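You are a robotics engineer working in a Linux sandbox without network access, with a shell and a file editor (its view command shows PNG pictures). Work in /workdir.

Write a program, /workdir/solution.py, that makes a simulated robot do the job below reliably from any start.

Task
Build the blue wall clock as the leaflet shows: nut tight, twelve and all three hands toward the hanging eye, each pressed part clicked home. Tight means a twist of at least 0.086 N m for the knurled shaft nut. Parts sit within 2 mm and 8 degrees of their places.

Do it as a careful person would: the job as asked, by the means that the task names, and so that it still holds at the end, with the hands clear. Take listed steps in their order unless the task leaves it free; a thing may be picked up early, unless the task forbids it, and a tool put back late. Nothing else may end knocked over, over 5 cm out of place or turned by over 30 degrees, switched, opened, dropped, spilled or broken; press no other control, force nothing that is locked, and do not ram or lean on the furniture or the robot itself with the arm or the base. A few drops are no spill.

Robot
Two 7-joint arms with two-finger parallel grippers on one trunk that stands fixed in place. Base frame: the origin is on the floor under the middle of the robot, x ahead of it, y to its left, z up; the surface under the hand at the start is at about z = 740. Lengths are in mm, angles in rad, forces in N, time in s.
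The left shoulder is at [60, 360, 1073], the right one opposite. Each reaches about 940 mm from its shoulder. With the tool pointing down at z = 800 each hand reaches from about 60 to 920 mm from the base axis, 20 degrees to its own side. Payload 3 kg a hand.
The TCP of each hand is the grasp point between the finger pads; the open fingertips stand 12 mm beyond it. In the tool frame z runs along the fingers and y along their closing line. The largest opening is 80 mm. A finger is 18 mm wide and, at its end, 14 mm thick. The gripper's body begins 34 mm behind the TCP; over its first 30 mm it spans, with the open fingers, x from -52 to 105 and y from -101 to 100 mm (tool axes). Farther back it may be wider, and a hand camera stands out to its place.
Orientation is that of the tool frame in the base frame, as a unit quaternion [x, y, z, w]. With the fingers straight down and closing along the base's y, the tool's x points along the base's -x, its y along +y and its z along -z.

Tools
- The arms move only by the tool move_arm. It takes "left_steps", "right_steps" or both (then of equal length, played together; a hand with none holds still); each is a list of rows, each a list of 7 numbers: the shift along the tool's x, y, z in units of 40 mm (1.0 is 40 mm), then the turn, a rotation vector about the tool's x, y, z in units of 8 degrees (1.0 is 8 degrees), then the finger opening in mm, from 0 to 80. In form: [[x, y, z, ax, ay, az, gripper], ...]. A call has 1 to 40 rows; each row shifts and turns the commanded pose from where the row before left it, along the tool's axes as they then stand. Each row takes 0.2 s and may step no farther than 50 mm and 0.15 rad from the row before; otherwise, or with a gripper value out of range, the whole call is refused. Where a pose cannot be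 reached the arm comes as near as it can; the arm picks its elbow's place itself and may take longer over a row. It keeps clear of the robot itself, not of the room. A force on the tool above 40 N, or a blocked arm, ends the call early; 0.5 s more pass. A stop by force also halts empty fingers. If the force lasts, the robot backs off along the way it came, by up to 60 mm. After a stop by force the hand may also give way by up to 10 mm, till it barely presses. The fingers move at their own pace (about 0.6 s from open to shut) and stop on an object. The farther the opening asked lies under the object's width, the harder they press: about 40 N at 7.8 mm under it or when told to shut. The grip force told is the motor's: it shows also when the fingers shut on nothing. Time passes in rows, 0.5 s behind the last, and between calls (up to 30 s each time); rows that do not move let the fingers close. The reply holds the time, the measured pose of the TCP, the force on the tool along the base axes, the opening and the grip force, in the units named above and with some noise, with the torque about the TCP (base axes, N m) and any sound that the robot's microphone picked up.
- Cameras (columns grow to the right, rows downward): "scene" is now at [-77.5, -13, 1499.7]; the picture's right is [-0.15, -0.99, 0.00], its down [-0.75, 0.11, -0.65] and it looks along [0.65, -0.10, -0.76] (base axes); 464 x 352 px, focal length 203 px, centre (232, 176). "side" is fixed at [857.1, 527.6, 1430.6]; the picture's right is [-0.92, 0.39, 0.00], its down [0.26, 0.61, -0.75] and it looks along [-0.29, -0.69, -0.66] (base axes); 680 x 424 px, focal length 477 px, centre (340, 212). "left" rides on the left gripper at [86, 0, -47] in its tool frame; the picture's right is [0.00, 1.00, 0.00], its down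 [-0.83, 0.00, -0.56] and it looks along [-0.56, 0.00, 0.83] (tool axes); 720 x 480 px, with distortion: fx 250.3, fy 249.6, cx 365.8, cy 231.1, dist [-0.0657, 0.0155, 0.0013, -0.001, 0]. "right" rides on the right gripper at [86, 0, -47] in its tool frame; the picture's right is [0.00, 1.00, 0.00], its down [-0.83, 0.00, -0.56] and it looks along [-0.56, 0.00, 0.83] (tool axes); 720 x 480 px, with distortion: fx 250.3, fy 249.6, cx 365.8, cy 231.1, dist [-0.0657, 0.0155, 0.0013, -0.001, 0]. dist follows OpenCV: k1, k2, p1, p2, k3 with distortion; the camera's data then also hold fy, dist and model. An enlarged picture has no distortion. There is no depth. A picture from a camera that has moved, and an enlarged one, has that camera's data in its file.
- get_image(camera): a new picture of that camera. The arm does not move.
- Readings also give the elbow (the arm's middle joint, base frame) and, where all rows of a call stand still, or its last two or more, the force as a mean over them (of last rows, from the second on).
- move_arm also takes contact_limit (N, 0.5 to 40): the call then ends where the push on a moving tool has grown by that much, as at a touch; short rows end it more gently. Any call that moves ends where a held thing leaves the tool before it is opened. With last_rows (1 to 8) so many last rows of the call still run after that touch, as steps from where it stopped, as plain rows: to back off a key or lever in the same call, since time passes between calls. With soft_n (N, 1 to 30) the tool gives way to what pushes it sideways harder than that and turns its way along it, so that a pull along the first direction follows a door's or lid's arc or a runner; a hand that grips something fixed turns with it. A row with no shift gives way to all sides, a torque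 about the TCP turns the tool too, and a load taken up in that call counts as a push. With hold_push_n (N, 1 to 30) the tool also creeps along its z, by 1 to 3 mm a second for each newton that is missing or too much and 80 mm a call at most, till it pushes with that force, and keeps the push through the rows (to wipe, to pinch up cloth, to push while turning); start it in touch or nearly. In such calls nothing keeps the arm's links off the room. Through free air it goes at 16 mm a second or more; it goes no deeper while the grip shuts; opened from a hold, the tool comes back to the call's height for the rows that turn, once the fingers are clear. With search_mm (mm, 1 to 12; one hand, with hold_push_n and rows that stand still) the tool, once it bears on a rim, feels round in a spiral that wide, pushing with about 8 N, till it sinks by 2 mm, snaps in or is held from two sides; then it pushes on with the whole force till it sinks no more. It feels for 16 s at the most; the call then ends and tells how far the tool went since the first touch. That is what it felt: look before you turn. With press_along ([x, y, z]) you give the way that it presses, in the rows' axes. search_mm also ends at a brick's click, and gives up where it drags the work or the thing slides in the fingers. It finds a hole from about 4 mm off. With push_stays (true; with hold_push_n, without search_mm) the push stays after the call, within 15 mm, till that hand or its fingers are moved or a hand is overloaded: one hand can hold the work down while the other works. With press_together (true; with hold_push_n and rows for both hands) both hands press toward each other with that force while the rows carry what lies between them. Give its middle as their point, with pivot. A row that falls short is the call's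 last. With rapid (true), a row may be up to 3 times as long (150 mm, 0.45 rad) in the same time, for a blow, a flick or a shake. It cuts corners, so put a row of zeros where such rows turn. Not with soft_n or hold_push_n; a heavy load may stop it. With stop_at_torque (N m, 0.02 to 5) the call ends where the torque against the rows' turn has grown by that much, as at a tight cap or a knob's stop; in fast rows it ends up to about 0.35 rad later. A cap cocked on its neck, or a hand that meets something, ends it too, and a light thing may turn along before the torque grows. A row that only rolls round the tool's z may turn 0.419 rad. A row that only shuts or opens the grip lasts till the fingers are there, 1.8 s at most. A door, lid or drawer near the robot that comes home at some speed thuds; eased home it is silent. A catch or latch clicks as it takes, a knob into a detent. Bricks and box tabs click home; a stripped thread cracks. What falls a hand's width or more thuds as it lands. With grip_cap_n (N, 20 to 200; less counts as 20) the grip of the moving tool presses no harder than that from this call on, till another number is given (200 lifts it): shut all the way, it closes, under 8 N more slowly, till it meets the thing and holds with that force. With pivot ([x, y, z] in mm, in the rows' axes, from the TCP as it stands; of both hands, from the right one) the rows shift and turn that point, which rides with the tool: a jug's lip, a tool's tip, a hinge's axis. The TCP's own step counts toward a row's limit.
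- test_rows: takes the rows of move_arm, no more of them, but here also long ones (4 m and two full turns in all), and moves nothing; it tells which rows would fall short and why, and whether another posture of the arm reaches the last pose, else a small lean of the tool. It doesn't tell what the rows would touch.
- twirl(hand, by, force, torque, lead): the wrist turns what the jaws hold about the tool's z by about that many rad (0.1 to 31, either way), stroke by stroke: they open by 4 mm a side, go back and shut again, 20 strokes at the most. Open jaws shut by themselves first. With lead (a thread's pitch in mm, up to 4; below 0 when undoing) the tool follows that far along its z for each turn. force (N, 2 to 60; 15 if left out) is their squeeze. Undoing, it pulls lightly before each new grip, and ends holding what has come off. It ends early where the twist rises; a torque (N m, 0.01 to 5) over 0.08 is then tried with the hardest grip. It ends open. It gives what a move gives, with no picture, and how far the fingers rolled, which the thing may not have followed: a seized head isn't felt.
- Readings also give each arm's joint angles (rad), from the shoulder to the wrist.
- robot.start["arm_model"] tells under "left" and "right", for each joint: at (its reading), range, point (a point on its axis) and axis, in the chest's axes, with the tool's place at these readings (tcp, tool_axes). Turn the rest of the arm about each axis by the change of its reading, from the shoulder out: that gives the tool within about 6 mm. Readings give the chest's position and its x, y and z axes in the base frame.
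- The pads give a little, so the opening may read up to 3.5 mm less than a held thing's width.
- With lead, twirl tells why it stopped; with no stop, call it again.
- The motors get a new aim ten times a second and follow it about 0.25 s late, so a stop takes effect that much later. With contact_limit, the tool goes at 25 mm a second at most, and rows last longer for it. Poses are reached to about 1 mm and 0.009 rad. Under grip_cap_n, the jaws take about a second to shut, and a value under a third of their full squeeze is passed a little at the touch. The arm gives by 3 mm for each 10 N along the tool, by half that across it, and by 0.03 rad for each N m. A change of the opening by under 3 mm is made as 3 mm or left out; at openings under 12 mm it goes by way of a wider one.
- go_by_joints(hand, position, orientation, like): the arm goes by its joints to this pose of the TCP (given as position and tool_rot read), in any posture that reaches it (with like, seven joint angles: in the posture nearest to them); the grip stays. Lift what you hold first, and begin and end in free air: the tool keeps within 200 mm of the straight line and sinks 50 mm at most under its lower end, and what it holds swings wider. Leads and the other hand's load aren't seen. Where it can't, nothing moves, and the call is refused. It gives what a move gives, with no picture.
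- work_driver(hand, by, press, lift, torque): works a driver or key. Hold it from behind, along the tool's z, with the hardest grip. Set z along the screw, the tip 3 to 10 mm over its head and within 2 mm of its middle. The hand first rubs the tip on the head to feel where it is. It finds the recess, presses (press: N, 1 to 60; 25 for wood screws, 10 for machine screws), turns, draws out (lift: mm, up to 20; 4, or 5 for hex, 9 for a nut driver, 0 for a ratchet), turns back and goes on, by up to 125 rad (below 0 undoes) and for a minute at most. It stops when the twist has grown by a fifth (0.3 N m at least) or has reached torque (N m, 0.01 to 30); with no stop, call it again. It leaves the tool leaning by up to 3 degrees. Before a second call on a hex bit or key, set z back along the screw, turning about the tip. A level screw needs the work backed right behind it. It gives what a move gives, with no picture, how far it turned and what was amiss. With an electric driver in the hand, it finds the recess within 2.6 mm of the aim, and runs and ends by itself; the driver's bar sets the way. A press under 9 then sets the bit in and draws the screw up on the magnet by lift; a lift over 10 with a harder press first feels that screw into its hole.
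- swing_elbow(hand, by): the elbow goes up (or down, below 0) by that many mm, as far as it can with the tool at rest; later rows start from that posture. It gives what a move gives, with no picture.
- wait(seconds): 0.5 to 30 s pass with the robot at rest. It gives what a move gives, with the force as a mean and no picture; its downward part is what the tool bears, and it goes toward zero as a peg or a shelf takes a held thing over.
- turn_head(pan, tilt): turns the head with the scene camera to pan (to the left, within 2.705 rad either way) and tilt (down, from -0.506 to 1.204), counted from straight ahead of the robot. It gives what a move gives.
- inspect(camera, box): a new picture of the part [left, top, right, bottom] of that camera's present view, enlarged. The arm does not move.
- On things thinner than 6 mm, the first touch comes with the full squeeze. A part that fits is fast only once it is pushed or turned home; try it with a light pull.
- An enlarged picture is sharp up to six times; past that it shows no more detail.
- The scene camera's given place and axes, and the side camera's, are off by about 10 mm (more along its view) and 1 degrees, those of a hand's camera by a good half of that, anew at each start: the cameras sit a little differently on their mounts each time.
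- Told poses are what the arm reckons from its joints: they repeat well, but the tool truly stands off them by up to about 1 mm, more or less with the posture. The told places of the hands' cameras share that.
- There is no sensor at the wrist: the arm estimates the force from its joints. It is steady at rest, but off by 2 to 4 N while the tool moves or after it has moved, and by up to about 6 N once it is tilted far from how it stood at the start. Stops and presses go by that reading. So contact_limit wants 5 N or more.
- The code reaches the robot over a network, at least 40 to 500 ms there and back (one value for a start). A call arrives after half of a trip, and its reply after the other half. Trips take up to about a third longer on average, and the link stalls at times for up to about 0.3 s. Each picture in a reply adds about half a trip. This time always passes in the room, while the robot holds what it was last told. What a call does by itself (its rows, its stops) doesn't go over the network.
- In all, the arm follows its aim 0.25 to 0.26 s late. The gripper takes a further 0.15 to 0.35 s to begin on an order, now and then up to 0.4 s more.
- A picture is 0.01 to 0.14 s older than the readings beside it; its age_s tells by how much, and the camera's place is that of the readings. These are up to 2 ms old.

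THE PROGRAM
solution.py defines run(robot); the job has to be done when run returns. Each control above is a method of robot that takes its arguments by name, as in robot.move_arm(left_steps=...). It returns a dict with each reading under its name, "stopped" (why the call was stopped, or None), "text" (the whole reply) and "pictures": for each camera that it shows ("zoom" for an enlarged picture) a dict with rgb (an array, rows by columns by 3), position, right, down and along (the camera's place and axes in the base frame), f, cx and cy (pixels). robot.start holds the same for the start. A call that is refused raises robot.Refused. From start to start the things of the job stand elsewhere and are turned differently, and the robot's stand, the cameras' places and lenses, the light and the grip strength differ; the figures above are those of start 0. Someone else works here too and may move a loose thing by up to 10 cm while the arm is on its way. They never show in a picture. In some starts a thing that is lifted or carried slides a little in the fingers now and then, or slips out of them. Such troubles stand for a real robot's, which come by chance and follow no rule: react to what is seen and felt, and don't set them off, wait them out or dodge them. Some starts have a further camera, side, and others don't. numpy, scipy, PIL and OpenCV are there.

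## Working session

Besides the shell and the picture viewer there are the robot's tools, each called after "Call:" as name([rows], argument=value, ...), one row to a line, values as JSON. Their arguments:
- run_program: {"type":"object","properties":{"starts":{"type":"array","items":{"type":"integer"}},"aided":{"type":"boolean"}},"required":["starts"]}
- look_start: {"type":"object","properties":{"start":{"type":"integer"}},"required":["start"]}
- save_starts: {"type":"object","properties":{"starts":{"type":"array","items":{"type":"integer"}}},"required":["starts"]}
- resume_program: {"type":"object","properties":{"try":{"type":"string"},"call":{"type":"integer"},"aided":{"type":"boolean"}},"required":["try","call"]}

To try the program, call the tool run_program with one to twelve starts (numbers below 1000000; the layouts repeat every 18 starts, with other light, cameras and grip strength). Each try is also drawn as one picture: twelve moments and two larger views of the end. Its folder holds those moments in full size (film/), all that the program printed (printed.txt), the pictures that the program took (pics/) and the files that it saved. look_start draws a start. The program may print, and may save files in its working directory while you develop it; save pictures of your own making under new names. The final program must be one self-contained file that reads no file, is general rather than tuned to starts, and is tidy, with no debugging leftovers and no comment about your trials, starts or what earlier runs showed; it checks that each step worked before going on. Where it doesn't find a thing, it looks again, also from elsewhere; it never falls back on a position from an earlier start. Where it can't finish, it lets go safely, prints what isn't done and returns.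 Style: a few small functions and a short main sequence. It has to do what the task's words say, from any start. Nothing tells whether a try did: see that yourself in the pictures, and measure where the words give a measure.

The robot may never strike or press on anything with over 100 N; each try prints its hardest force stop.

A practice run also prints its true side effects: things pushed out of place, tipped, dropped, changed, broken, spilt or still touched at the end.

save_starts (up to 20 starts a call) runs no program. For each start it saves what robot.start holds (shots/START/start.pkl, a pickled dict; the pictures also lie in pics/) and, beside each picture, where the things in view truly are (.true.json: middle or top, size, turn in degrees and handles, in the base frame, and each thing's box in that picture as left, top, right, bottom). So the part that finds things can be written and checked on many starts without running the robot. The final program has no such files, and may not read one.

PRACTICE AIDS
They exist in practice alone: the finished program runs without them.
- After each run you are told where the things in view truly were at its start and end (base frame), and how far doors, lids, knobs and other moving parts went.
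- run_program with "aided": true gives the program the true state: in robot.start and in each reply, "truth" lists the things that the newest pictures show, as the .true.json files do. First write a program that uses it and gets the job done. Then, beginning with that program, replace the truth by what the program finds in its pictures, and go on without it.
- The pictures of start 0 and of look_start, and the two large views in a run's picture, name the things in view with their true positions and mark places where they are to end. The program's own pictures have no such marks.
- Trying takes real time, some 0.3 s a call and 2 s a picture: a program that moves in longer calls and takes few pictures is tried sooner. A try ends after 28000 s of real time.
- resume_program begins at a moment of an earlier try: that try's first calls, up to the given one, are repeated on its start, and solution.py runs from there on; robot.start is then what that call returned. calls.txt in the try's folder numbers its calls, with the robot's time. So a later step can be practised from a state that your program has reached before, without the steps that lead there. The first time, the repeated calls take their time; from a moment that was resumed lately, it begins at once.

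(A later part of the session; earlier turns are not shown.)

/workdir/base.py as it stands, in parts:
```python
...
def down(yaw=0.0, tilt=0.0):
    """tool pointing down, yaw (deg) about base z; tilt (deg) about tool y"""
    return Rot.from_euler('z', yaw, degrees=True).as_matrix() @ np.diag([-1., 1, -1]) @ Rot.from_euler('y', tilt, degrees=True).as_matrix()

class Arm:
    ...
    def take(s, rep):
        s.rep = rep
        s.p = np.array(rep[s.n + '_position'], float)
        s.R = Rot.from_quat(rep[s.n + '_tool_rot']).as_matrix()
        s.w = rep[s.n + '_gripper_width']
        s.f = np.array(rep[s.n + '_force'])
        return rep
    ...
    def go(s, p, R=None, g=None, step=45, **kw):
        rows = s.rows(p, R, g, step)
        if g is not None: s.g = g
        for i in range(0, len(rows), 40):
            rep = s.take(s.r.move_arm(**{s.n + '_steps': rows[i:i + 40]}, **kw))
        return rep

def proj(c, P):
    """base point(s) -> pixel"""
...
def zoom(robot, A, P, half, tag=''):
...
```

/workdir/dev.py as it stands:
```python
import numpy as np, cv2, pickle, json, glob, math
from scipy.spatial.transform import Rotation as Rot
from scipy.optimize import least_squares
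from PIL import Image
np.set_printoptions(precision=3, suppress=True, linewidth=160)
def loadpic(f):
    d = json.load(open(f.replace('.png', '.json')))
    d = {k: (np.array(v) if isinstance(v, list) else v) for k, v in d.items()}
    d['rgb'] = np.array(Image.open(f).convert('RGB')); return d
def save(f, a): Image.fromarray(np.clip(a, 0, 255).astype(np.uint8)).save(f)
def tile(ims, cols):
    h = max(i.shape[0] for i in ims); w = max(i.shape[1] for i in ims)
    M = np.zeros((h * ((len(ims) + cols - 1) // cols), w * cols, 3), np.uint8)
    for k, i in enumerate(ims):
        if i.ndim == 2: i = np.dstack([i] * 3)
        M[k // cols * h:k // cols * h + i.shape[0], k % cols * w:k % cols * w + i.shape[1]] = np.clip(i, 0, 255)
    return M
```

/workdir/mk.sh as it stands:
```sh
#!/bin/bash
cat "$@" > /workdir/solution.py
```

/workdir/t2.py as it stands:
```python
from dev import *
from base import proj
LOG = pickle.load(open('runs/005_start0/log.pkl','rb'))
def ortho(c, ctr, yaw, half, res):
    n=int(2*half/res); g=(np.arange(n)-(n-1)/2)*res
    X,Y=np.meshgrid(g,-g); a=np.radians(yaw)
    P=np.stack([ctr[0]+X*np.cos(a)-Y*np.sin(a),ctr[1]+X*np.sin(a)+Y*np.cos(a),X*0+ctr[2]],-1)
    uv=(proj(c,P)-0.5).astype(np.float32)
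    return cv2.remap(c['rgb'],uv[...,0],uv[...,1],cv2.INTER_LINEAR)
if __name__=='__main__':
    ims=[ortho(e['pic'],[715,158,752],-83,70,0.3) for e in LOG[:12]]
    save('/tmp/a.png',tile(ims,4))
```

View /tmp/a.png

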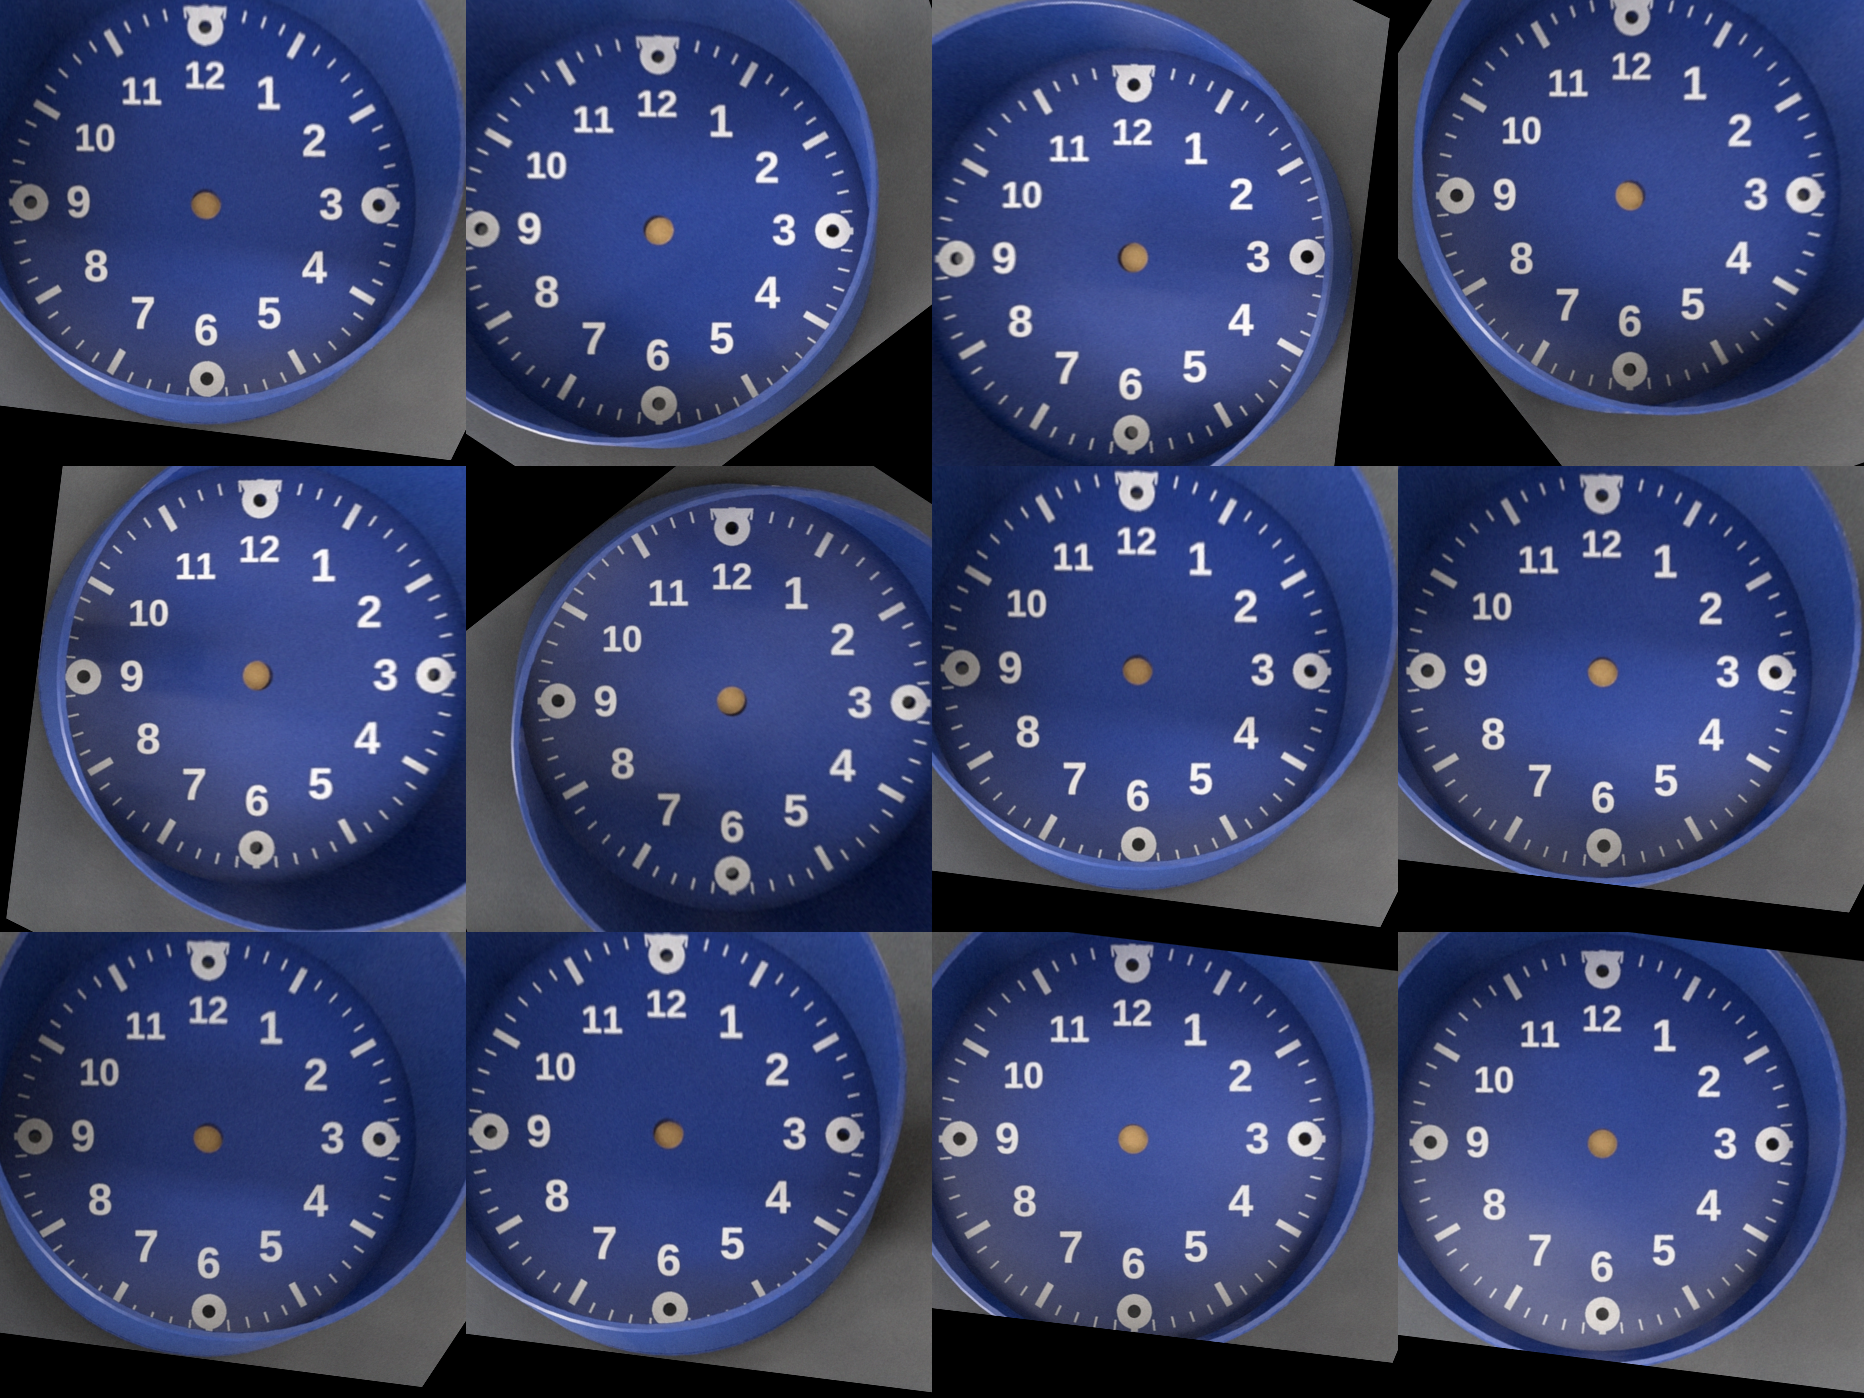

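```bash
cd /workdir; cat > t3.py <<'E'
from dev import *
from base import proj
from t2 import ortho, LOG
from scipy import ndimage as ni
res=0.12; half=80
def blobs(c):
    o=ortho(c,[715,158,752],-83,half,res).astype(np.float32)
    w=o[...,0]; bg=cv2.GaussianBlur(ni.grey_opening(w,size=(101,101)),(0,0),15)
    d=w-bg; top=ni.maximum_filter(cv2.GaussianBlur(d,(0,0),1),size=25)
    m=(d>0.5*top)&(top>50)
    lab,n=ni.label(m); out=[]
    N=o.shape[0]
    for i,sl in enumerate(ni.find_objects(lab)):
        mm=lab==i+1; A=mm.sum()*res*res
        if A<0.8 or A>100: continue
        y,x=ni.center_of_mass(mm); col=o[mm].mean(0)
        out.append([(x-(N-1)/2)*res,-(y-(N-1)/2)*res,A,col[2]/col[0]])
    return np.array(out)
B=[blobs(e['pic']) for e in LOG[:13]]
a=np.radians(-83); Rz=np.array([[np.cos(a),-np.sin(a)],[np.sin(a),np.cos(a)]])
def cen(b): 
    k=(b[:,3]<0.7)&(b[:,2]>30); return b[k][0,:2]
ref=B[11]; c0=cen(ref); M=ref[(ref[:,3]>0.7)&(ref[:,2]<60)]; M[:,:2]-=c0; M=M[np.hypot(*M[:,:2].T)<58]
M=np.r_[M,[[0,0,0,0]]][:-1]
obs=[]
for vi,b in enumerate(B):
    q=b[:,:2]-cen(b); H=np.eye(3)
    for tol in (2.5,1.5,.6):
        m=cv2.perspectiveTransform(M[None,:,:2],H)[0]
        D=np.linalg.norm(m[:,None]-q[None],axis=2)+(np.abs(np.log(M[:,2,None]/b[None,:,2]))>np.where(M[:,2,None]>5,.15,.4))*9; j=D.argmin(1); ok=D.min(1)<tol
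        H,_=cv2.findHomography(M[ok,:2],q[j[ok]],cv2.RANSAC,.4)
    P=np.c_[b[j[ok],:2]@Rz.T+[715,158],np.full(ok.sum(),752)]
    obs.append((np.where(ok)[0],proj(LOG[vi]['pic'],P))); print(vi,ok.sum(),end='; ')
pickle.dump((M,obs),open('/tmp/obs.pkl','wb'))
E
cat > t4.py <<'E'
from dev import *
from base import proj
from t2 import LOG
M,obs=pickle.load(open('/tmp/obs.pkl','rb'))
def cam(e,x,src):
    c=dict(e['pic']); C=np.c_[c['right'],c['down'],c['along']]; C=Rot.from_matrix(C).as_matrix()
    Rn=Rot.from_euler('zxy',[90,0,-34.27],degrees=True).as_matrix(); R=C@Rn.T
    pos=c['position'] if src=='cam' else np.array(e['rep']['left_position'])+R@[86.2,0,-47.4]
    C2=C@Rot.from_rotvec(x[3:6]).as_matrix()
    c['position']=pos+R@x[:3]; c['right'],c['down'],c['along']=C2.T
    return c
a=np.radians(-83); Rz=np.array([[np.cos(a),-np.sin(a)],[np.sin(a),np.cos(a)]])
W0=M[:,:2]@Rz.T+[715,158]
for src in ('cam','tool'):
    def f(x):
        W=np.c_[x[7:].reshape(-1,2),np.full(len(M),x[6])]
        return np.concatenate([(proj(cam(e,x,src),W[i])-uv).ravel() for e,(i,uv) in zip(LOG,obs)])
    s=least_squares(f,np.r_[np.zeros(6),752,W0.ravel()],loss='soft_l1',f_scale=.5)
    x=s.x; print(src,x[:3],np.degrees(x[3:6]),x[6],'rms',np.sqrt(np.mean(s.fun**2)))
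    W=np.c_[x[7:].reshape(-1,2),np.full(len(M),x[6])]
    for e,(i,uv) in zip(LOG,obs):
        c=cam(e,x,src); ctr=W.mean(0)
        g=lambda y:(proj(c,(W[i]-ctr)@Rot.from_rotvec(y[3:]).as_matrix().T+ctr+y[:3])-uv).ravel()
        r=least_squares(g,np.zeros(6),loss='soft_l1',f_scale=.3); r3=least_squares(lambda y:g(np.r_[y,0,0,0]),np.zeros(3),loss='soft_l1',f_scale=.3)
        print('  ',r.x[:3],np.degrees(r.x[3:]),np.sqrt(np.mean(r.fun**2)).round(2),r3.x,np.sqrt(np.mean(r3.fun**2)).round(2))
    if src=='cam': pickle.dump((x,W,M),open('/tmp/ba.pkl','wb'))
E
python3 t3.py; python3 t4.py
```

```text
0 69; 1 69; 2 67; 3 69; 4 68; 5 69; 6 68; 7 69; 8 63; 9 61; 10 69; 11 69; 12 57; cam [ 4.694 -5.908 -0.736] [ 0.424 -0.82  -0.698] 754.8647969805477 rms 0.5083781756460847
   [ 0.004 -0.185  0.104] [ 0.04  -0.054 -0.005] 0.22 [-0.006 -0.182  0.128] 0.22
   [-0.124 -0.093 -0.077] [-0.041  0.029  0.023] 0.29 [-0.115 -0.085 -0.098] 0.3
   [-0.173 -0.075  0.011] [-0.079  0.021  0.045] 0.28 [-0.18  -0.053 -0.028] 0.31
   [ 0.16  -0.027 -0.159] [ 0.067 -0.144  0.017] 0.25 [ 0.167 -0.011 -0.131] 0.29
   [-0.195 -0.04  -0.179] [ 0.02  -0.228  0.021] 0.24 [-0.164 -0.056 -0.173] 0.32
   [ 0.033  0.109 -0.24 ] [ 0.006 -0.241  0.04 ] 0.26 [ 0.019  0.071 -0.296] 0.34
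   [0.036 0.019 0.06 ] [ 0.056 -0.049  0.017] 0.27 [0.026 0.024 0.082] 0.27
   [0.054 0.056 0.075] [ 0.018 -0.055  0.014] 0.1 [0.048 0.055 0.096] 0.11
   [ 0.14  -0.225  0.045] [ 0.063 -0.058  0.008] 0.25 [ 0.141 -0.212  0.054] 0.26
   [-0.122 -0.177  0.193] [ 0.002 -0.053  0.016] 0.24 [-0.129 -0.183  0.21 ] 0.26
   [-0.007 -0.012  0.112] [-0.011  0.01   0.005] 0.11 [-0.007 -0.013  0.108] 0.11
   [ 0.001  0.099 -0.135] [ 0.016  0.007 -0.007] 0.08 [-0.     0.102 -0.136] 0.09
   [-0.176  0.095  0.053] [ 0.055 -0.061  0.022] 0.29 [-0.19   0.105  0.077] 0.29
tool [ 4.386 -6.029  0.578] [ 0.342 -0.82  -0.787] 753.8245918284956 rms 0.427007670324167
   [-0.006  0.027  0.008] [ 0.029 -0.095 -0.005] 0.23 [-0.022  0.028  0.047] 0.24
   [-0.015 -0.017 -0.073] [ 0.034 -0.056  0.024] 0.29 [-0.02  -0.026 -0.045] 0.29
   [-0.088  0.061 -0.128] [ 0.039 -0.053  0.021] 0.28 [-0.08   0.065 -0.116] 0.3
   [-0.051 -0.037 -0.072] [-0.011 -0.112 -0.007] 0.22 [-0.056 -0.024 -0.035] 0.24
   [ 0.045  0.043 -0.311] [-0.069 -0.138 -0.005] 0.23 [ 0.062  0.046 -0.277] 0.28
   [-0.042 -0.004 -0.002] [-0.037 -0.125  0.024] 0.26 [-0.041 -0.02  -0.013] 0.29
   [ 0.104 -0.027 -0.089] [ 0.043 -0.091  0.016] 0.27 [ 0.087 -0.024 -0.051] 0.28
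   [0.014 0.119 0.293] [ 0.022 -0.088  0.016] 0.1 [0.005 0.118 0.325] 0.13
   [-0.028 -0.169 -0.025] [ 0.035 -0.09  -0.006] 0.23 [-0.034 -0.156 -0.001] 0.25
   [-0.239 -0.12   0.078] [-0.011 -0.109  0.017] 0.26 [-0.246 -0.133  0.109] 0.29
   [-0.012 -0.003  0.014] [0.035 0.011 0.005] 0.1 [-0.012  0.001  0.012] 0.1
   [0.017 0.067 0.161] [ 0.079 -0.     0.003] 0.07 [0.016 0.078 0.166] 0.08
   [ 0.182 -0.095 -0.013] [ 0.005 -0.113 -0.003] 0.28 [ 0.165 -0.098  0.025] 0.3
```

```bash
cd /workdir; cat > e1.py <<'E'

def run(robot):
    L = Arm(robot, 'left'); R = Arm(robot, 'right')
    T = {}
    def note(rep):
        for t in rep.get('truth', []):
            T[(t['name'], tuple(t['centre']))] = t
    note(robot.start)
    def pic(A, tag, box=None):
        rep = robot.inspect(camera=A.n, box=box) if box else robot.get_image(camera=A.n)
        note(rep)
        LOG.append(dict(tag=tag, pic=rep['pictures']['zoom' if box else A.n], rep={k: v for k, v in A.rep.items() if k != 'pictures'}, arm=A.n))
    R.go([560, -260, 1060], down(0, 15)); L.go([560, 290, 1060], down(0, 15))
    for A in (L, R):
        pic(A, 'survey'); pic(A, 'surveyz', [0, 0, 720, 480])
        for g in (80, 50, 16):
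            A.go(A.p, A.R, g); A.take(robot.wait(seconds=.5))
            pic(A, f'fing{g}', [195, 250, 525, 470] if g == 80 else [240, 260, 480, 420])
        A.go(A.p, A.R, 80)
    get = lambda n: np.array([t['centre'] for t in T.values() if t['name'] == n]).mean(0)
    def visit(A, name, half, dz=90, dx=0, yaw=0):
        P = get(name); Rm = down(yaw)
        A.go(P + Rm @ [-dx, 0, -dz], Rm)
        note(zoom(robot, A, P, half, name))
    R.go([450, -350, 1000], down(0))
    for yaw in (0, 60, -60, -120):
        visit(L, 'blue dial pan', 70, 80, 0, yaw)
    visit(L, 'blue dial pan', 70, 120, 50, 0)
    visit(L, 'wooden clock case', 85, 100, -30)
    visit(L, 'quartz clock movement', 45, 80, -10)
    visit(L, 'quartz clock movement', 45, 80, -10, 70)
    visit(L, 'clock battery', 35, 80, 0)
    visit(L, 'brass shaft washer', 55, 80, 10)
    for n in ('rubber shaft washer', 'brass shaft washer', 'knurled shaft nut'):
        visit(L, n, 16, 35, 0)
    L.go([450, 350, 900]); 
    visit(R, 'hour stud', 40, 60, 0)
    visit(R, 'long clock hand', 55, 80, 10)
    for n in ('short clock hand', 'long clock hand', 'sweep hand'):
        visit(R, n, 25, 35, -15)
    R.go(R.p + [0, 0, 60])
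    visit(R, 'glazed clock bezel', 85, 100, 0)
    pickle.dump((LOG, list(T.values())), open('log.pkl', 'wb'))
    ax = int(robot.start['left_position'][0]) % 3
    out = open('fine.txt', 'w')
    for d in [0.15] * 22 + [-0.15] * 22:
        row = [0, 0, 0, 0, 0, 0, 80]; row[ax] = d / 40
        rep = robot.move_arm(left_steps=[row], right_steps=[row]); L.take(rep); R.take(rep)
        print(ax, d, L.p, rep['left_tool_rot'], rep['left_joint angles'], R.p, file=out, flush=True)
E
./mk.sh base.py e1.py
```

```text
(no output)
```

Call:
run_program(starts=[18,19,22,24,26,27,33,35], aided=true)

```text
start 18: the program ran to its end; ended at 93 s after 111 calls; force stops 0; side effects: none; picture: runs/007_start18/film.png
truly, at the start (base frame, mm): wooden clock case middle [750.0, -16.0, 751.0], turned -106.0 degrees; rubber shaft washer middle [560.0, 171.0, 760.0], turned -90.0 degrees; blue dial pan middle [715.0, 158.0, 760.0], turned -83.0 degrees; brass shaft washer middle [561.0, 116.0, 760.0], turned -90.0 degrees; quartz clock movement middle [579.0, -30.0, 759.0], turned 17.0 degrees; clock battery middle [458.0, 83.0, 747.0], turned -90.0 degrees; knurled shaft nut middle [561.0, 61.0, 762.0], turned -90.0 degrees; hour stud middle [554.0, -120.0, 761.0], turned -79.0 degrees; hour stud middle [510.0, -129.0, 761.0], turned -79.0 degrees; hour stud middle [562.0, -164.0, 761.0], turned -79.0 degrees; hour stud middle [519.0, -172.0, 761.0], turned -79.0 degrees; short clock hand middle [544.0, -221.0, 760.0], turned -79.0 degrees; long clock hand middle [563.0, -274.0, 760.0], turned -79.0 degrees; sweep hand middle [571.0, -328.0, 761.0], turned -79.0 degrees; glazed clock bezel middle [724.0, -310.0, 747.0], turned -89.0 degrees; hands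 board middle [554.0, -235.0, 750.0], turned -79.0 degrees
truly, at the end (base frame, mm): wooden clock case middle [750.0, -16.0, 751.0], turned -106.0 degrees; rubber shaft washer middle [560.0, 171.0, 760.0], turned -90.0 degrees; blue dial pan middle [715.0, 158.0, 760.0], turned -83.0 degrees; brass shaft washer middle [561.0, 116.0, 760.0], turned -90.0 degrees; quartz clock movement middle [579.0, -30.0, 759.0], turned 17.0 degrees; clock battery middle [458.0, 83.0, 747.0], turned -90.0 degrees; knurled shaft nut middle [561.0, 61.0, 762.0], turned -90.0 degrees; hour stud middle [554.0, -120.0, 761.0], turned -79.0 degrees; hour stud middle [510.0, -129.0, 761.0], turned -79.0 degrees; hour stud middle [562.0, -164.0, 761.0], turned -79.0 degrees; hour stud middle [519.0, -172.0, 761.0], turned -79.0 degrees; short clock hand middle [544.0, -221.0, 760.0], turned -79.0 degrees; long clock hand middle [563.0, -274.0, 760.0], turned -79.0 degrees; sweep hand middle [571.0, -328.0, 761.0], turned -79.0 degrees; glazed clock bezel middle [724.0, -310.0, 747.0], turned -89.0 degrees; hands board middle [554.0, -235.0, 750.0], turned -79.0 degrees

start 19: the program ran to its end; ended at 131 s after 111 calls; force stops 0; side effects: none; picture: runs/007_start19/film.png
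truly, at the start (base frame, mm): wooden clock case middle [644.0, 9.0, 751.0], turned -83.0 degrees; rubber shaft washer middle [464.0, 222.0, 760.0], turned -88.0 degrees; blue dial pan middle [636.0, 198.0, 760.0], turned -78.0 degrees; brass shaft washer middle [466.0, 167.0, 760.0], turned -88.0 degrees; quartz clock movement middle [478.0, 28.0, 759.0], turned -87.0 degrees; clock battery middle [417.0, 348.0, 754.0], turned 90.0 degrees; knurled shaft nut middle [468.0, 112.0, 762.0], turned -88.0 degrees; hour stud middle [498.0, -48.0, 761.0], turned -95.0 degrees; hour stud middle [454.0, -45.0, 761.0], turned -95.0 degrees; hour stud middle [494.0, -92.0, 761.0], turned -95.0 degrees; hour stud middle [450.0, -88.0, 761.0], turned -95.0 degrees; short clock hand middle [460.0, -142.0, 760.0], turned -95.0 degrees; long clock hand middle [464.0, -198.0, 760.0], turned -95.0 degrees; sweep hand middle [456.0, -252.0, 761.0], turned -95.0 degrees; glazed clock bezel middle [649.0, -227.0, 747.0], turned 120.0 degrees; dial rest middle [636.0, 198.0, 746.0], turned -78.0 degrees
truly, at the end (base frame, mm): wooden clock case middle [644.0, 9.0, 751.0], turned -83.0 degrees; rubber shaft washer middle [464.0, 222.0, 760.0], turned -88.0 degrees; blue dial pan middle [636.0, 198.0, 760.0], turned -78.0 degrees; brass shaft washer middle [466.0, 167.0, 760.0], turned -88.0 degrees; quartz clock movement middle [478.0, 28.0, 759.0], turned -87.0 degrees; clock battery middle [417.0, 348.0, 754.0], turned 90.0 degrees; knurled shaft nut middle [468.0, 112.0, 762.0], turned -88.0 degrees; hour stud middle [498.0, -48.0, 761.0], turned -95.0 degrees; hour stud middle [454.0, -45.0, 761.0], turned -95.0 degrees; hour stud middle [494.0, -92.0, 761.0], turned -95.0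 degrees; hour stud middle [450.0, -88.0, 761.0], turned -95.0 degrees; short clock hand middle [460.0, -142.0, 760.0], turned -95.0 degrees; long clock hand middle [464.0, -198.0, 760.0], turned -95.0 degrees; sweep hand middle [456.0, -252.0, 761.0], turned -95.0 degrees; glazed clock bezel middle [649.0, -227.0, 747.0], turned 120.0 degrees; washer board middle [465.0, 212.0, 750.0], turned -88.0 degrees

start 22: the program ran to its end; ended at 105 s after 111 calls; force stops 0; side effects: none; picture: runs/007_start22/film.png
truly, at the start (base frame, mm): wooden clock case middle [646.0, -2.0, 751.0], turned -87.0 degrees; rubber shaft washer middle [465.0, 188.0, 760.0], turned -92.0 degrees; blue dial pan middle [612.0, 159.0, 760.0], turned -101.0 degrees; brass shaft washer middle [463.0, 133.0, 760.0], turned -92.0 degrees; quartz clock movement middle [640.0, -161.0, 759.0], turned -174.0 degrees; clock battery middle [403.0, 152.0, 747.0], turned -97.0 degrees; knurled shaft nut middle [462.0, 78.0, 762.0], turned -92.0 degrees; hour stud middle [473.0, -64.0, 761.0], turned -89.0 degrees; hour stud middle [429.0, -65.0, 761.0], turned -89.0 degrees; hour stud middle [474.0, -108.0, 761.0], turned -89.0 degrees; hour stud middle [430.0, -109.0, 761.0], turned -89.0 degrees; short clock hand middle [446.0, -161.0, 760.0], turned -89.0 degrees; long clock hand middle [456.0, -216.0, 760.0], turned -89.0 degrees; sweep hand middle [453.0, -271.0, 761.0], turned -89.0 degrees; glazed clock bezel middle [716.0, -325.0, 747.0], turned 23.0 degrees; hands board middle [453.0, -176.0, 750.0], turned -89.0 degrees
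truly, at the end (base frame, mm): wooden clock case middle [646.0, -2.0, 751.0], turned -87.0 degrees; rubber shaft washer middle [465.0, 188.0, 760.0], turned -92.0 degrees; blue dial pan middle [612.0, 159.0, 760.0], turned -101.0 degrees; brass shaft washer middle [463.0, 133.0, 760.0], turned -92.0 degrees; quartz clock movement middle [640.0, -161.0, 759.0], turned -174.0 degrees; clock battery middle [403.0, 152.0, 747.0], turned -97.0 degrees; knurled shaft nut middle [462.0, 78.0, 762.0], turned -92.0 degrees; hour stud middle [473.0, -64.0, 761.0], turned -89.0 degrees; hour stud middle [429.0, -65.0, 761.0], turned -89.0 degrees; hour stud middle [474.0, -108.0, 761.0], turned -89.0 degrees; hour stud middle [430.0, -109.0, 761.0], turned -89.0 degrees; short clock hand middle [446.0, -161.0, 760.0], turned -89.0 degrees; long clock hand middle [456.0, -216.0, 760.0], turned -89.0 degrees; sweep hand middle [453.0, -271.0, 761.0], turned -89.0 degrees; glazed clock bezel middle [716.0, -325.0, 747.0], turned 23.0 degrees; long diver strap middle [525.0, 469.0, 761.0], turned -90.0 degrees

start 24: the program ran to its end; ended at 132 s after 111 calls; force stops 0; side effects: none; picture: runs/007_start24/film.png
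truly, at the start (base frame, mm): wooden clock case middle [743.0, 90.0, 751.0], turned -74.0 degrees; rubber shaft washer middle [549.0, 394.0, 760.0], turned -91.0 degrees; blue dial pan middle [766.0, 330.0, 760.0], turned -105.0 degrees; brass shaft washer middle [548.0, 339.0, 760.0], turned -91.0 degrees; quartz clock movement middle [585.0, 121.0, 759.0], turned -81.0 degrees; clock battery middle [597.0, 397.0, 756.0], turned 13.0 degrees; knurled shaft nut middle [547.0, 284.0, 762.0], turned -91.0 degrees; hour stud middle [544.0, 15.0, 761.0], turned -88.0 degrees; hour stud middle [500.0, 14.0, 761.0], turned -88.0 degrees; hour stud middle [545.0, -29.0, 761.0], turned -88.0 degrees; hour stud middle [501.0, -30.0, 761.0], turned -88.0 degrees; short clock hand middle [518.0, -83.0, 760.0], turned -88.0 degrees; long clock hand middle [529.0, -137.0, 760.0], turned -88.0 degrees; sweep hand middle [528.0, -192.0, 761.0], turned -88.0 degrees; glazed clock bezel middle [733.0, -154.0, 747.0], turned 128.0 degrees; hands board middle [526.0, -97.0, 750.0], turned -88.0 degrees
truly, at the end (base frame, mm): wooden clock case middle [743.0, 90.0, 751.0], turned -74.0 degrees; rubber shaft washer middle [549.0, 394.0, 760.0], turned -91.0 degrees; blue dial pan middle [766.0, 330.0, 760.0], turned -105.0 degrees; brass shaft washer middle [548.0, 339.0, 760.0], turned -91.0 degrees; quartz clock movement middle [585.0, 121.0, 759.0], turned -81.0 degrees; clock battery middle [597.0, 397.0, 756.0], turned 13.0 degrees; knurled shaft nut middle [547.0, 284.0, 762.0], turned -91.0 degrees; hour stud middle [544.0, 15.0, 761.0], turned -88.0 degrees; hour stud middle [500.0, 14.0, 761.0], turned -88.0 degrees; hour stud middle [545.0, -29.0, 761.0], turned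 -88.0 degrees; hour stud middle [501.0, -30.0, 761.0], turned -88.0 degrees; short clock hand middle [518.0, -83.0, 760.0], turned -88.0 degrees; long clock hand middle [529.0, -137.0, 760.0], turned -88.0 degrees; sweep hand middle [528.0, -192.0, 761.0], turned -88.0 degrees; glazed clock bezel middle [733.0, -154.0, 747.0], turned 128.0 degrees; washer board middle [548.0, 384.0, 750.0], turned -91.0 degrees

start 26: the program ran to its end; ended at 143 s after 111 calls; force stops 0; side effects: none; picture: runs/007_start26/film.png
truly, at the start (base frame, mm): wooden clock case middle [672.0, 117.0, 751.0], turned 148.0 degrees; rubber shaft washer middle [445.0, 401.0, 760.0], turned -100.0 degrees; blue dial pan middle [653.0, 354.0, 760.0], turned -120.0 degrees; brass shaft washer middle [436.0, 347.0, 760.0], turned -100.0 degrees; quartz clock movement middle [432.0, 201.0, 759.0], turned -76.0 degrees; clock battery middle [385.0, 504.0, 747.0], turned -161.0 degrees; knurled shaft nut middle [426.0, 292.0, 762.0], turned -100.0 degrees; hour stud middle [489.0, 110.0, 761.0], turned -95.0 degrees; hour stud middle [445.0, 114.0, 761.0], turned -95.0 degrees; hour stud middle [485.0, 66.0, 761.0], turned -95.0 degrees; hour stud middle [442.0, 70.0, 761.0], turned -95.0 degrees; short clock hand middle [451.0, 16.0, 760.0], turned -95.0 degrees; long clock hand middle [455.0, -39.0, 760.0], turned -95.0 degrees; sweep hand middle [447.0, -94.0, 761.0], turned -95.0 degrees; glazed clock bezel middle [739.0, -110.0, 747.0], turned 156.0 degrees; hands board middle [457.0, 0.0, 750.0], turned -95.0 degrees
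truly, at the end (base frame, mm): wooden clock case middle [672.0, 117.0, 751.0], turned 148.0 degrees; rubber shaft washer middle [445.0, 401.0, 760.0], turned -100.0 degrees; blue dial pan middle [653.0, 354.0, 760.0], turned -120.0 degrees; brass shaft washer middle [436.0, 347.0, 760.0], turned -100.0 degrees; quartz clock movement middle [432.0, 201.0, 759.0], turned -76.0 degrees; clock battery middle [385.0, 504.0, 747.0], turned -161.0 degrees; knurled shaft nut middle [426.0, 292.0, 762.0], turned -100.0 degrees; hour stud middle [489.0, 110.0, 761.0], turned -95.0 degrees; hour stud middle [445.0, 114.0, 761.0], turned -95.0 degrees; hour stud middle [485.0, 66.0, 761.0], turned -95.0 degrees; hour stud middle [442.0, 70.0, 761.0], turned -95.0 degrees; short clock hand middle [451.0, 16.0, 760.0], turned -95.0 degrees; long clock hand middle [455.0, -39.0, 760.0], turned -95.0 degrees; sweep hand middle [447.0, -94.0, 761.0], turned -95.0 degrees; glazed clock bezel middle [739.0, -110.0, 747.0], turned 156.0 degrees; washer board middle [444.0, 391.0, 750.0], turned -100.0 degrees

start 27: the program ran to its end; ended at 98 s after 111 calls; force stops 0; side effects: none; picture: runs/007_start27/film.png
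truly, at the start (base frame, mm): wooden clock case middle [701.0, 29.0, 751.0], turned -82.0 degrees; rubber shaft washer middle [501.0, 265.0, 760.0], turned -80.0 degrees; blue dial pan middle [707.0, 221.0, 760.0], turned -92.0 degrees; brass shaft washer middle [510.0, 211.0, 760.0], turned -80.0 degrees; quartz clock movement middle [696.0, 349.0, 759.0], turned -69.0 degrees; clock battery middle [425.0, 389.0, 747.0], turned -97.0 degrees; knurled shaft nut middle [519.0, 157.0, 762.0], turned -80.0 degrees; hour stud middle [560.0, 47.0, 761.0], turned -91.0 degrees; hour stud middle [516.0, 48.0, 761.0], turned -91.0 degrees; hour stud middle [559.0, 3.0, 761.0], turned -91.0 degrees; hour stud middle [515.0, 4.0, 761.0], turned -91.0 degrees; short clock hand middle [529.0, -50.0, 760.0], turned -91.0 degrees; long clock hand middle [537.0, -105.0, 760.0], turned -91.0 degrees; sweep hand middle [532.0, -160.0, 761.0], turned -91.0 degrees; glazed clock bezel middle [690.0, -171.0, 747.0], turned 75.0 degrees; washer board middle [503.0, 255.0, 750.0], turned -80.0 degrees
truly, at the end (base frame, mm): wooden clock case middle [701.0, 29.0, 751.0], turned -82.0 degrees; rubber shaft washer middle [501.0, 265.0, 760.0], turned -80.0 degrees; blue dial pan middle [707.0, 221.0, 760.0], turned -92.0 degrees; brass shaft washer middle [510.0, 211.0, 760.0], turned -80.0 degrees; quartz clock movement middle [696.0, 349.0, 759.0], turned -69.0 degrees; clock battery middle [425.0, 389.0, 747.0], turned -97.0 degrees; knurled shaft nut middle [519.0, 157.0, 762.0], turned -80.0 degrees; hour stud middle [560.0, 47.0, 761.0], turned -91.0 degrees; hour stud middle [516.0, 48.0, 761.0], turned -91.0 degrees; hour stud middle [559.0, 3.0, 761.0], turned -91.0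 degrees; hour stud middle [515.0, 4.0, 761.0], turned -91.0 degrees; short clock hand middle [529.0, -50.0, 760.0], turned -91.0 degrees; long clock hand middle [537.0, -105.0, 760.0], turned -91.0 degrees; sweep hand middle [532.0, -160.0, 761.0], turned -91.0 degrees; glazed clock bezel middle [690.0, -171.0, 747.0], turned 75.0 degrees; washer board middle [503.0, 255.0, 750.0], turned -80.0 degrees

start 33: the program ran to its end; ended at 108 s after 111 calls; force stops 0; side effects: none; picture: runs/007_start33/film.png
truly, at the start (base frame, mm): wooden clock case middle [639.0, -44.0, 751.0], turned -88.0 degrees; rubber shaft washer middle [458.0, 231.0, 760.0], turned -91.0 degrees; blue dial pan middle [605.0, 179.0, 760.0], turned -83.0 degrees; brass shaft washer middle [457.0, 176.0, 760.0], turned -91.0 degrees; quartz clock movement middle [430.0, -7.0, 759.0], turned -138.0 degrees; clock battery middle [559.0, 321.0, 747.0], turned 39.0 degrees; knurled shaft nut middle [456.0, 121.0, 762.0], turned -91.0 degrees; hour stud middle [469.0, -115.0, 761.0], turned -82.0 degrees; hour stud middle [426.0, -121.0, 761.0], turned -82.0 degrees; hour stud middle [476.0, -158.0, 761.0], turned -82.0 degrees; hour stud middle [432.0, -164.0, 761.0], turned -82.0 degrees; short clock hand middle [454.0, -215.0, 760.0], turned -82.0 degrees; long clock hand middle [470.0, -268.0, 760.0], turned -82.0 degrees; sweep hand middle [475.0, -323.0, 761.0], turned -82.0 degrees; glazed clock bezel middle [730.0, -268.0, 747.0], turned 84.0 degrees; hands board middle [463.0, -229.0, 750.0], turned -82.0 degrees
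truly, at the end (base frame, mm): wooden clock case middle [639.0, -44.0, 751.0], turned -88.0 degrees; rubber shaft washer middle [458.0, 231.0, 760.0], turned -91.0 degrees; blue dial pan middle [605.0, 179.0, 760.0], turned -83.0 degrees; brass shaft washer middle [457.0, 176.0, 760.0], turned -91.0 degrees; quartz clock movement middle [430.0, -7.0, 759.0], turned -138.0 degrees; clock battery middle [559.0, 321.0, 747.0], turned 39.0 degrees; knurled shaft nut middle [456.0, 121.0, 762.0], turned -91.0 degrees; hour stud middle [469.0, -115.0, 761.0], turned -82.0 degrees; hour stud middle [426.0, -121.0, 761.0], turned -82.0 degrees; hour stud middle [476.0, -158.0, 761.0], turned -82.0 degrees; hour stud middle [432.0, -164.0, 761.0], turned -82.0 degrees; short clock hand middle [454.0, -215.0, 760.0], turned -82.0 degrees; long clock hand middle [470.0, -268.0, 760.0], turned -82.0 degrees; sweep hand middle [475.0, -323.0, 761.0], turned -82.0 degrees; glazed clock bezel middle [730.0, -268.0, 747.0], turned 84.0 degrees; washer board middle [457.0, 221.0, 750.0], turned -91.0 degrees

start 35: the program ran to its end; ended at 134 s after 111 calls; force stops 0; side effects: none; picture: runs/007_start35/film.png
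truly, at the start (base frame, mm): wooden clock case middle [741.0, 108.0, 751.0], turned -89.0 degrees; rubber shaft washer middle [543.0, 352.0, 760.0], turned -98.0 degrees; blue dial pan middle [725.0, 303.0, 760.0], turned -99.0 degrees; brass shaft washer middle [535.0, 297.0, 760.0], turned -98.0 degrees; quartz clock movement middle [562.0, 145.0, 759.0], turned 38.0 degrees; clock battery middle [482.0, 390.0, 753.0], turned -10.0 degrees; knurled shaft nut middle [528.0, 243.0, 762.0], turned -98.0 degrees; hour stud middle [597.0, 52.0, 761.0], turned -87.0 degrees; hour stud middle [553.0, 49.0, 761.0], turned -87.0 degrees; hour stud middle [599.0, 8.0, 761.0], turned -87.0 degrees; hour stud middle [555.0, 5.0, 761.0], turned -87.0 degrees; short clock hand middle [573.0, -47.0, 760.0], turned -87.0 degrees; long clock hand middle [585.0, -101.0, 760.0], turned -87.0 degrees; sweep hand middle [584.0, -156.0, 761.0], turned -87.0 degrees; glazed clock bezel middle [758.0, -148.0, 747.0], turned -169.0 degrees; hands board middle [581.0, -61.0, 750.0], turned -87.0 degrees
truly, at the end (base frame, mm): wooden clock case middle [741.0, 108.0, 751.0], turned -89.0 degrees; rubber shaft washer middle [543.0, 352.0, 760.0], turned -98.0 degrees; blue dial pan middle [725.0, 303.0, 760.0], turned -99.0 degrees; brass shaft washer middle [535.0, 297.0, 760.0], turned -98.0 degrees; quartz clock movement middle [562.0, 145.0, 759.0], turned 38.0 degrees; clock battery middle [482.0, 390.0, 753.0], turned -10.0 degrees; knurled shaft nut middle [528.0, 243.0, 762.0], turned -98.0 degrees; hour stud middle [597.0, 52.0, 761.0], turned -87.0 degrees; hour stud middle [553.0, 49.0, 761.0], turned -87.0 degrees; hour stud middle [599.0, 8.0, 761.0], turned -87.0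 degrees; hour stud middle [555.0, 5.0, 761.0], turned -87.0 degrees; short clock hand middle [573.0, -47.0, 760.0], turned -87.0 degrees; long clock hand middle [585.0, -101.0, 760.0], turned -87.0 degrees; sweep hand middle [584.0, -156.0, 761.0], turned -87.0 degrees; glazed clock bezel middle [758.0, -148.0, 747.0], turned -169.0 degrees; washer board middle [542.0, 342.0, 750.0], turned -98.0 degrees
```

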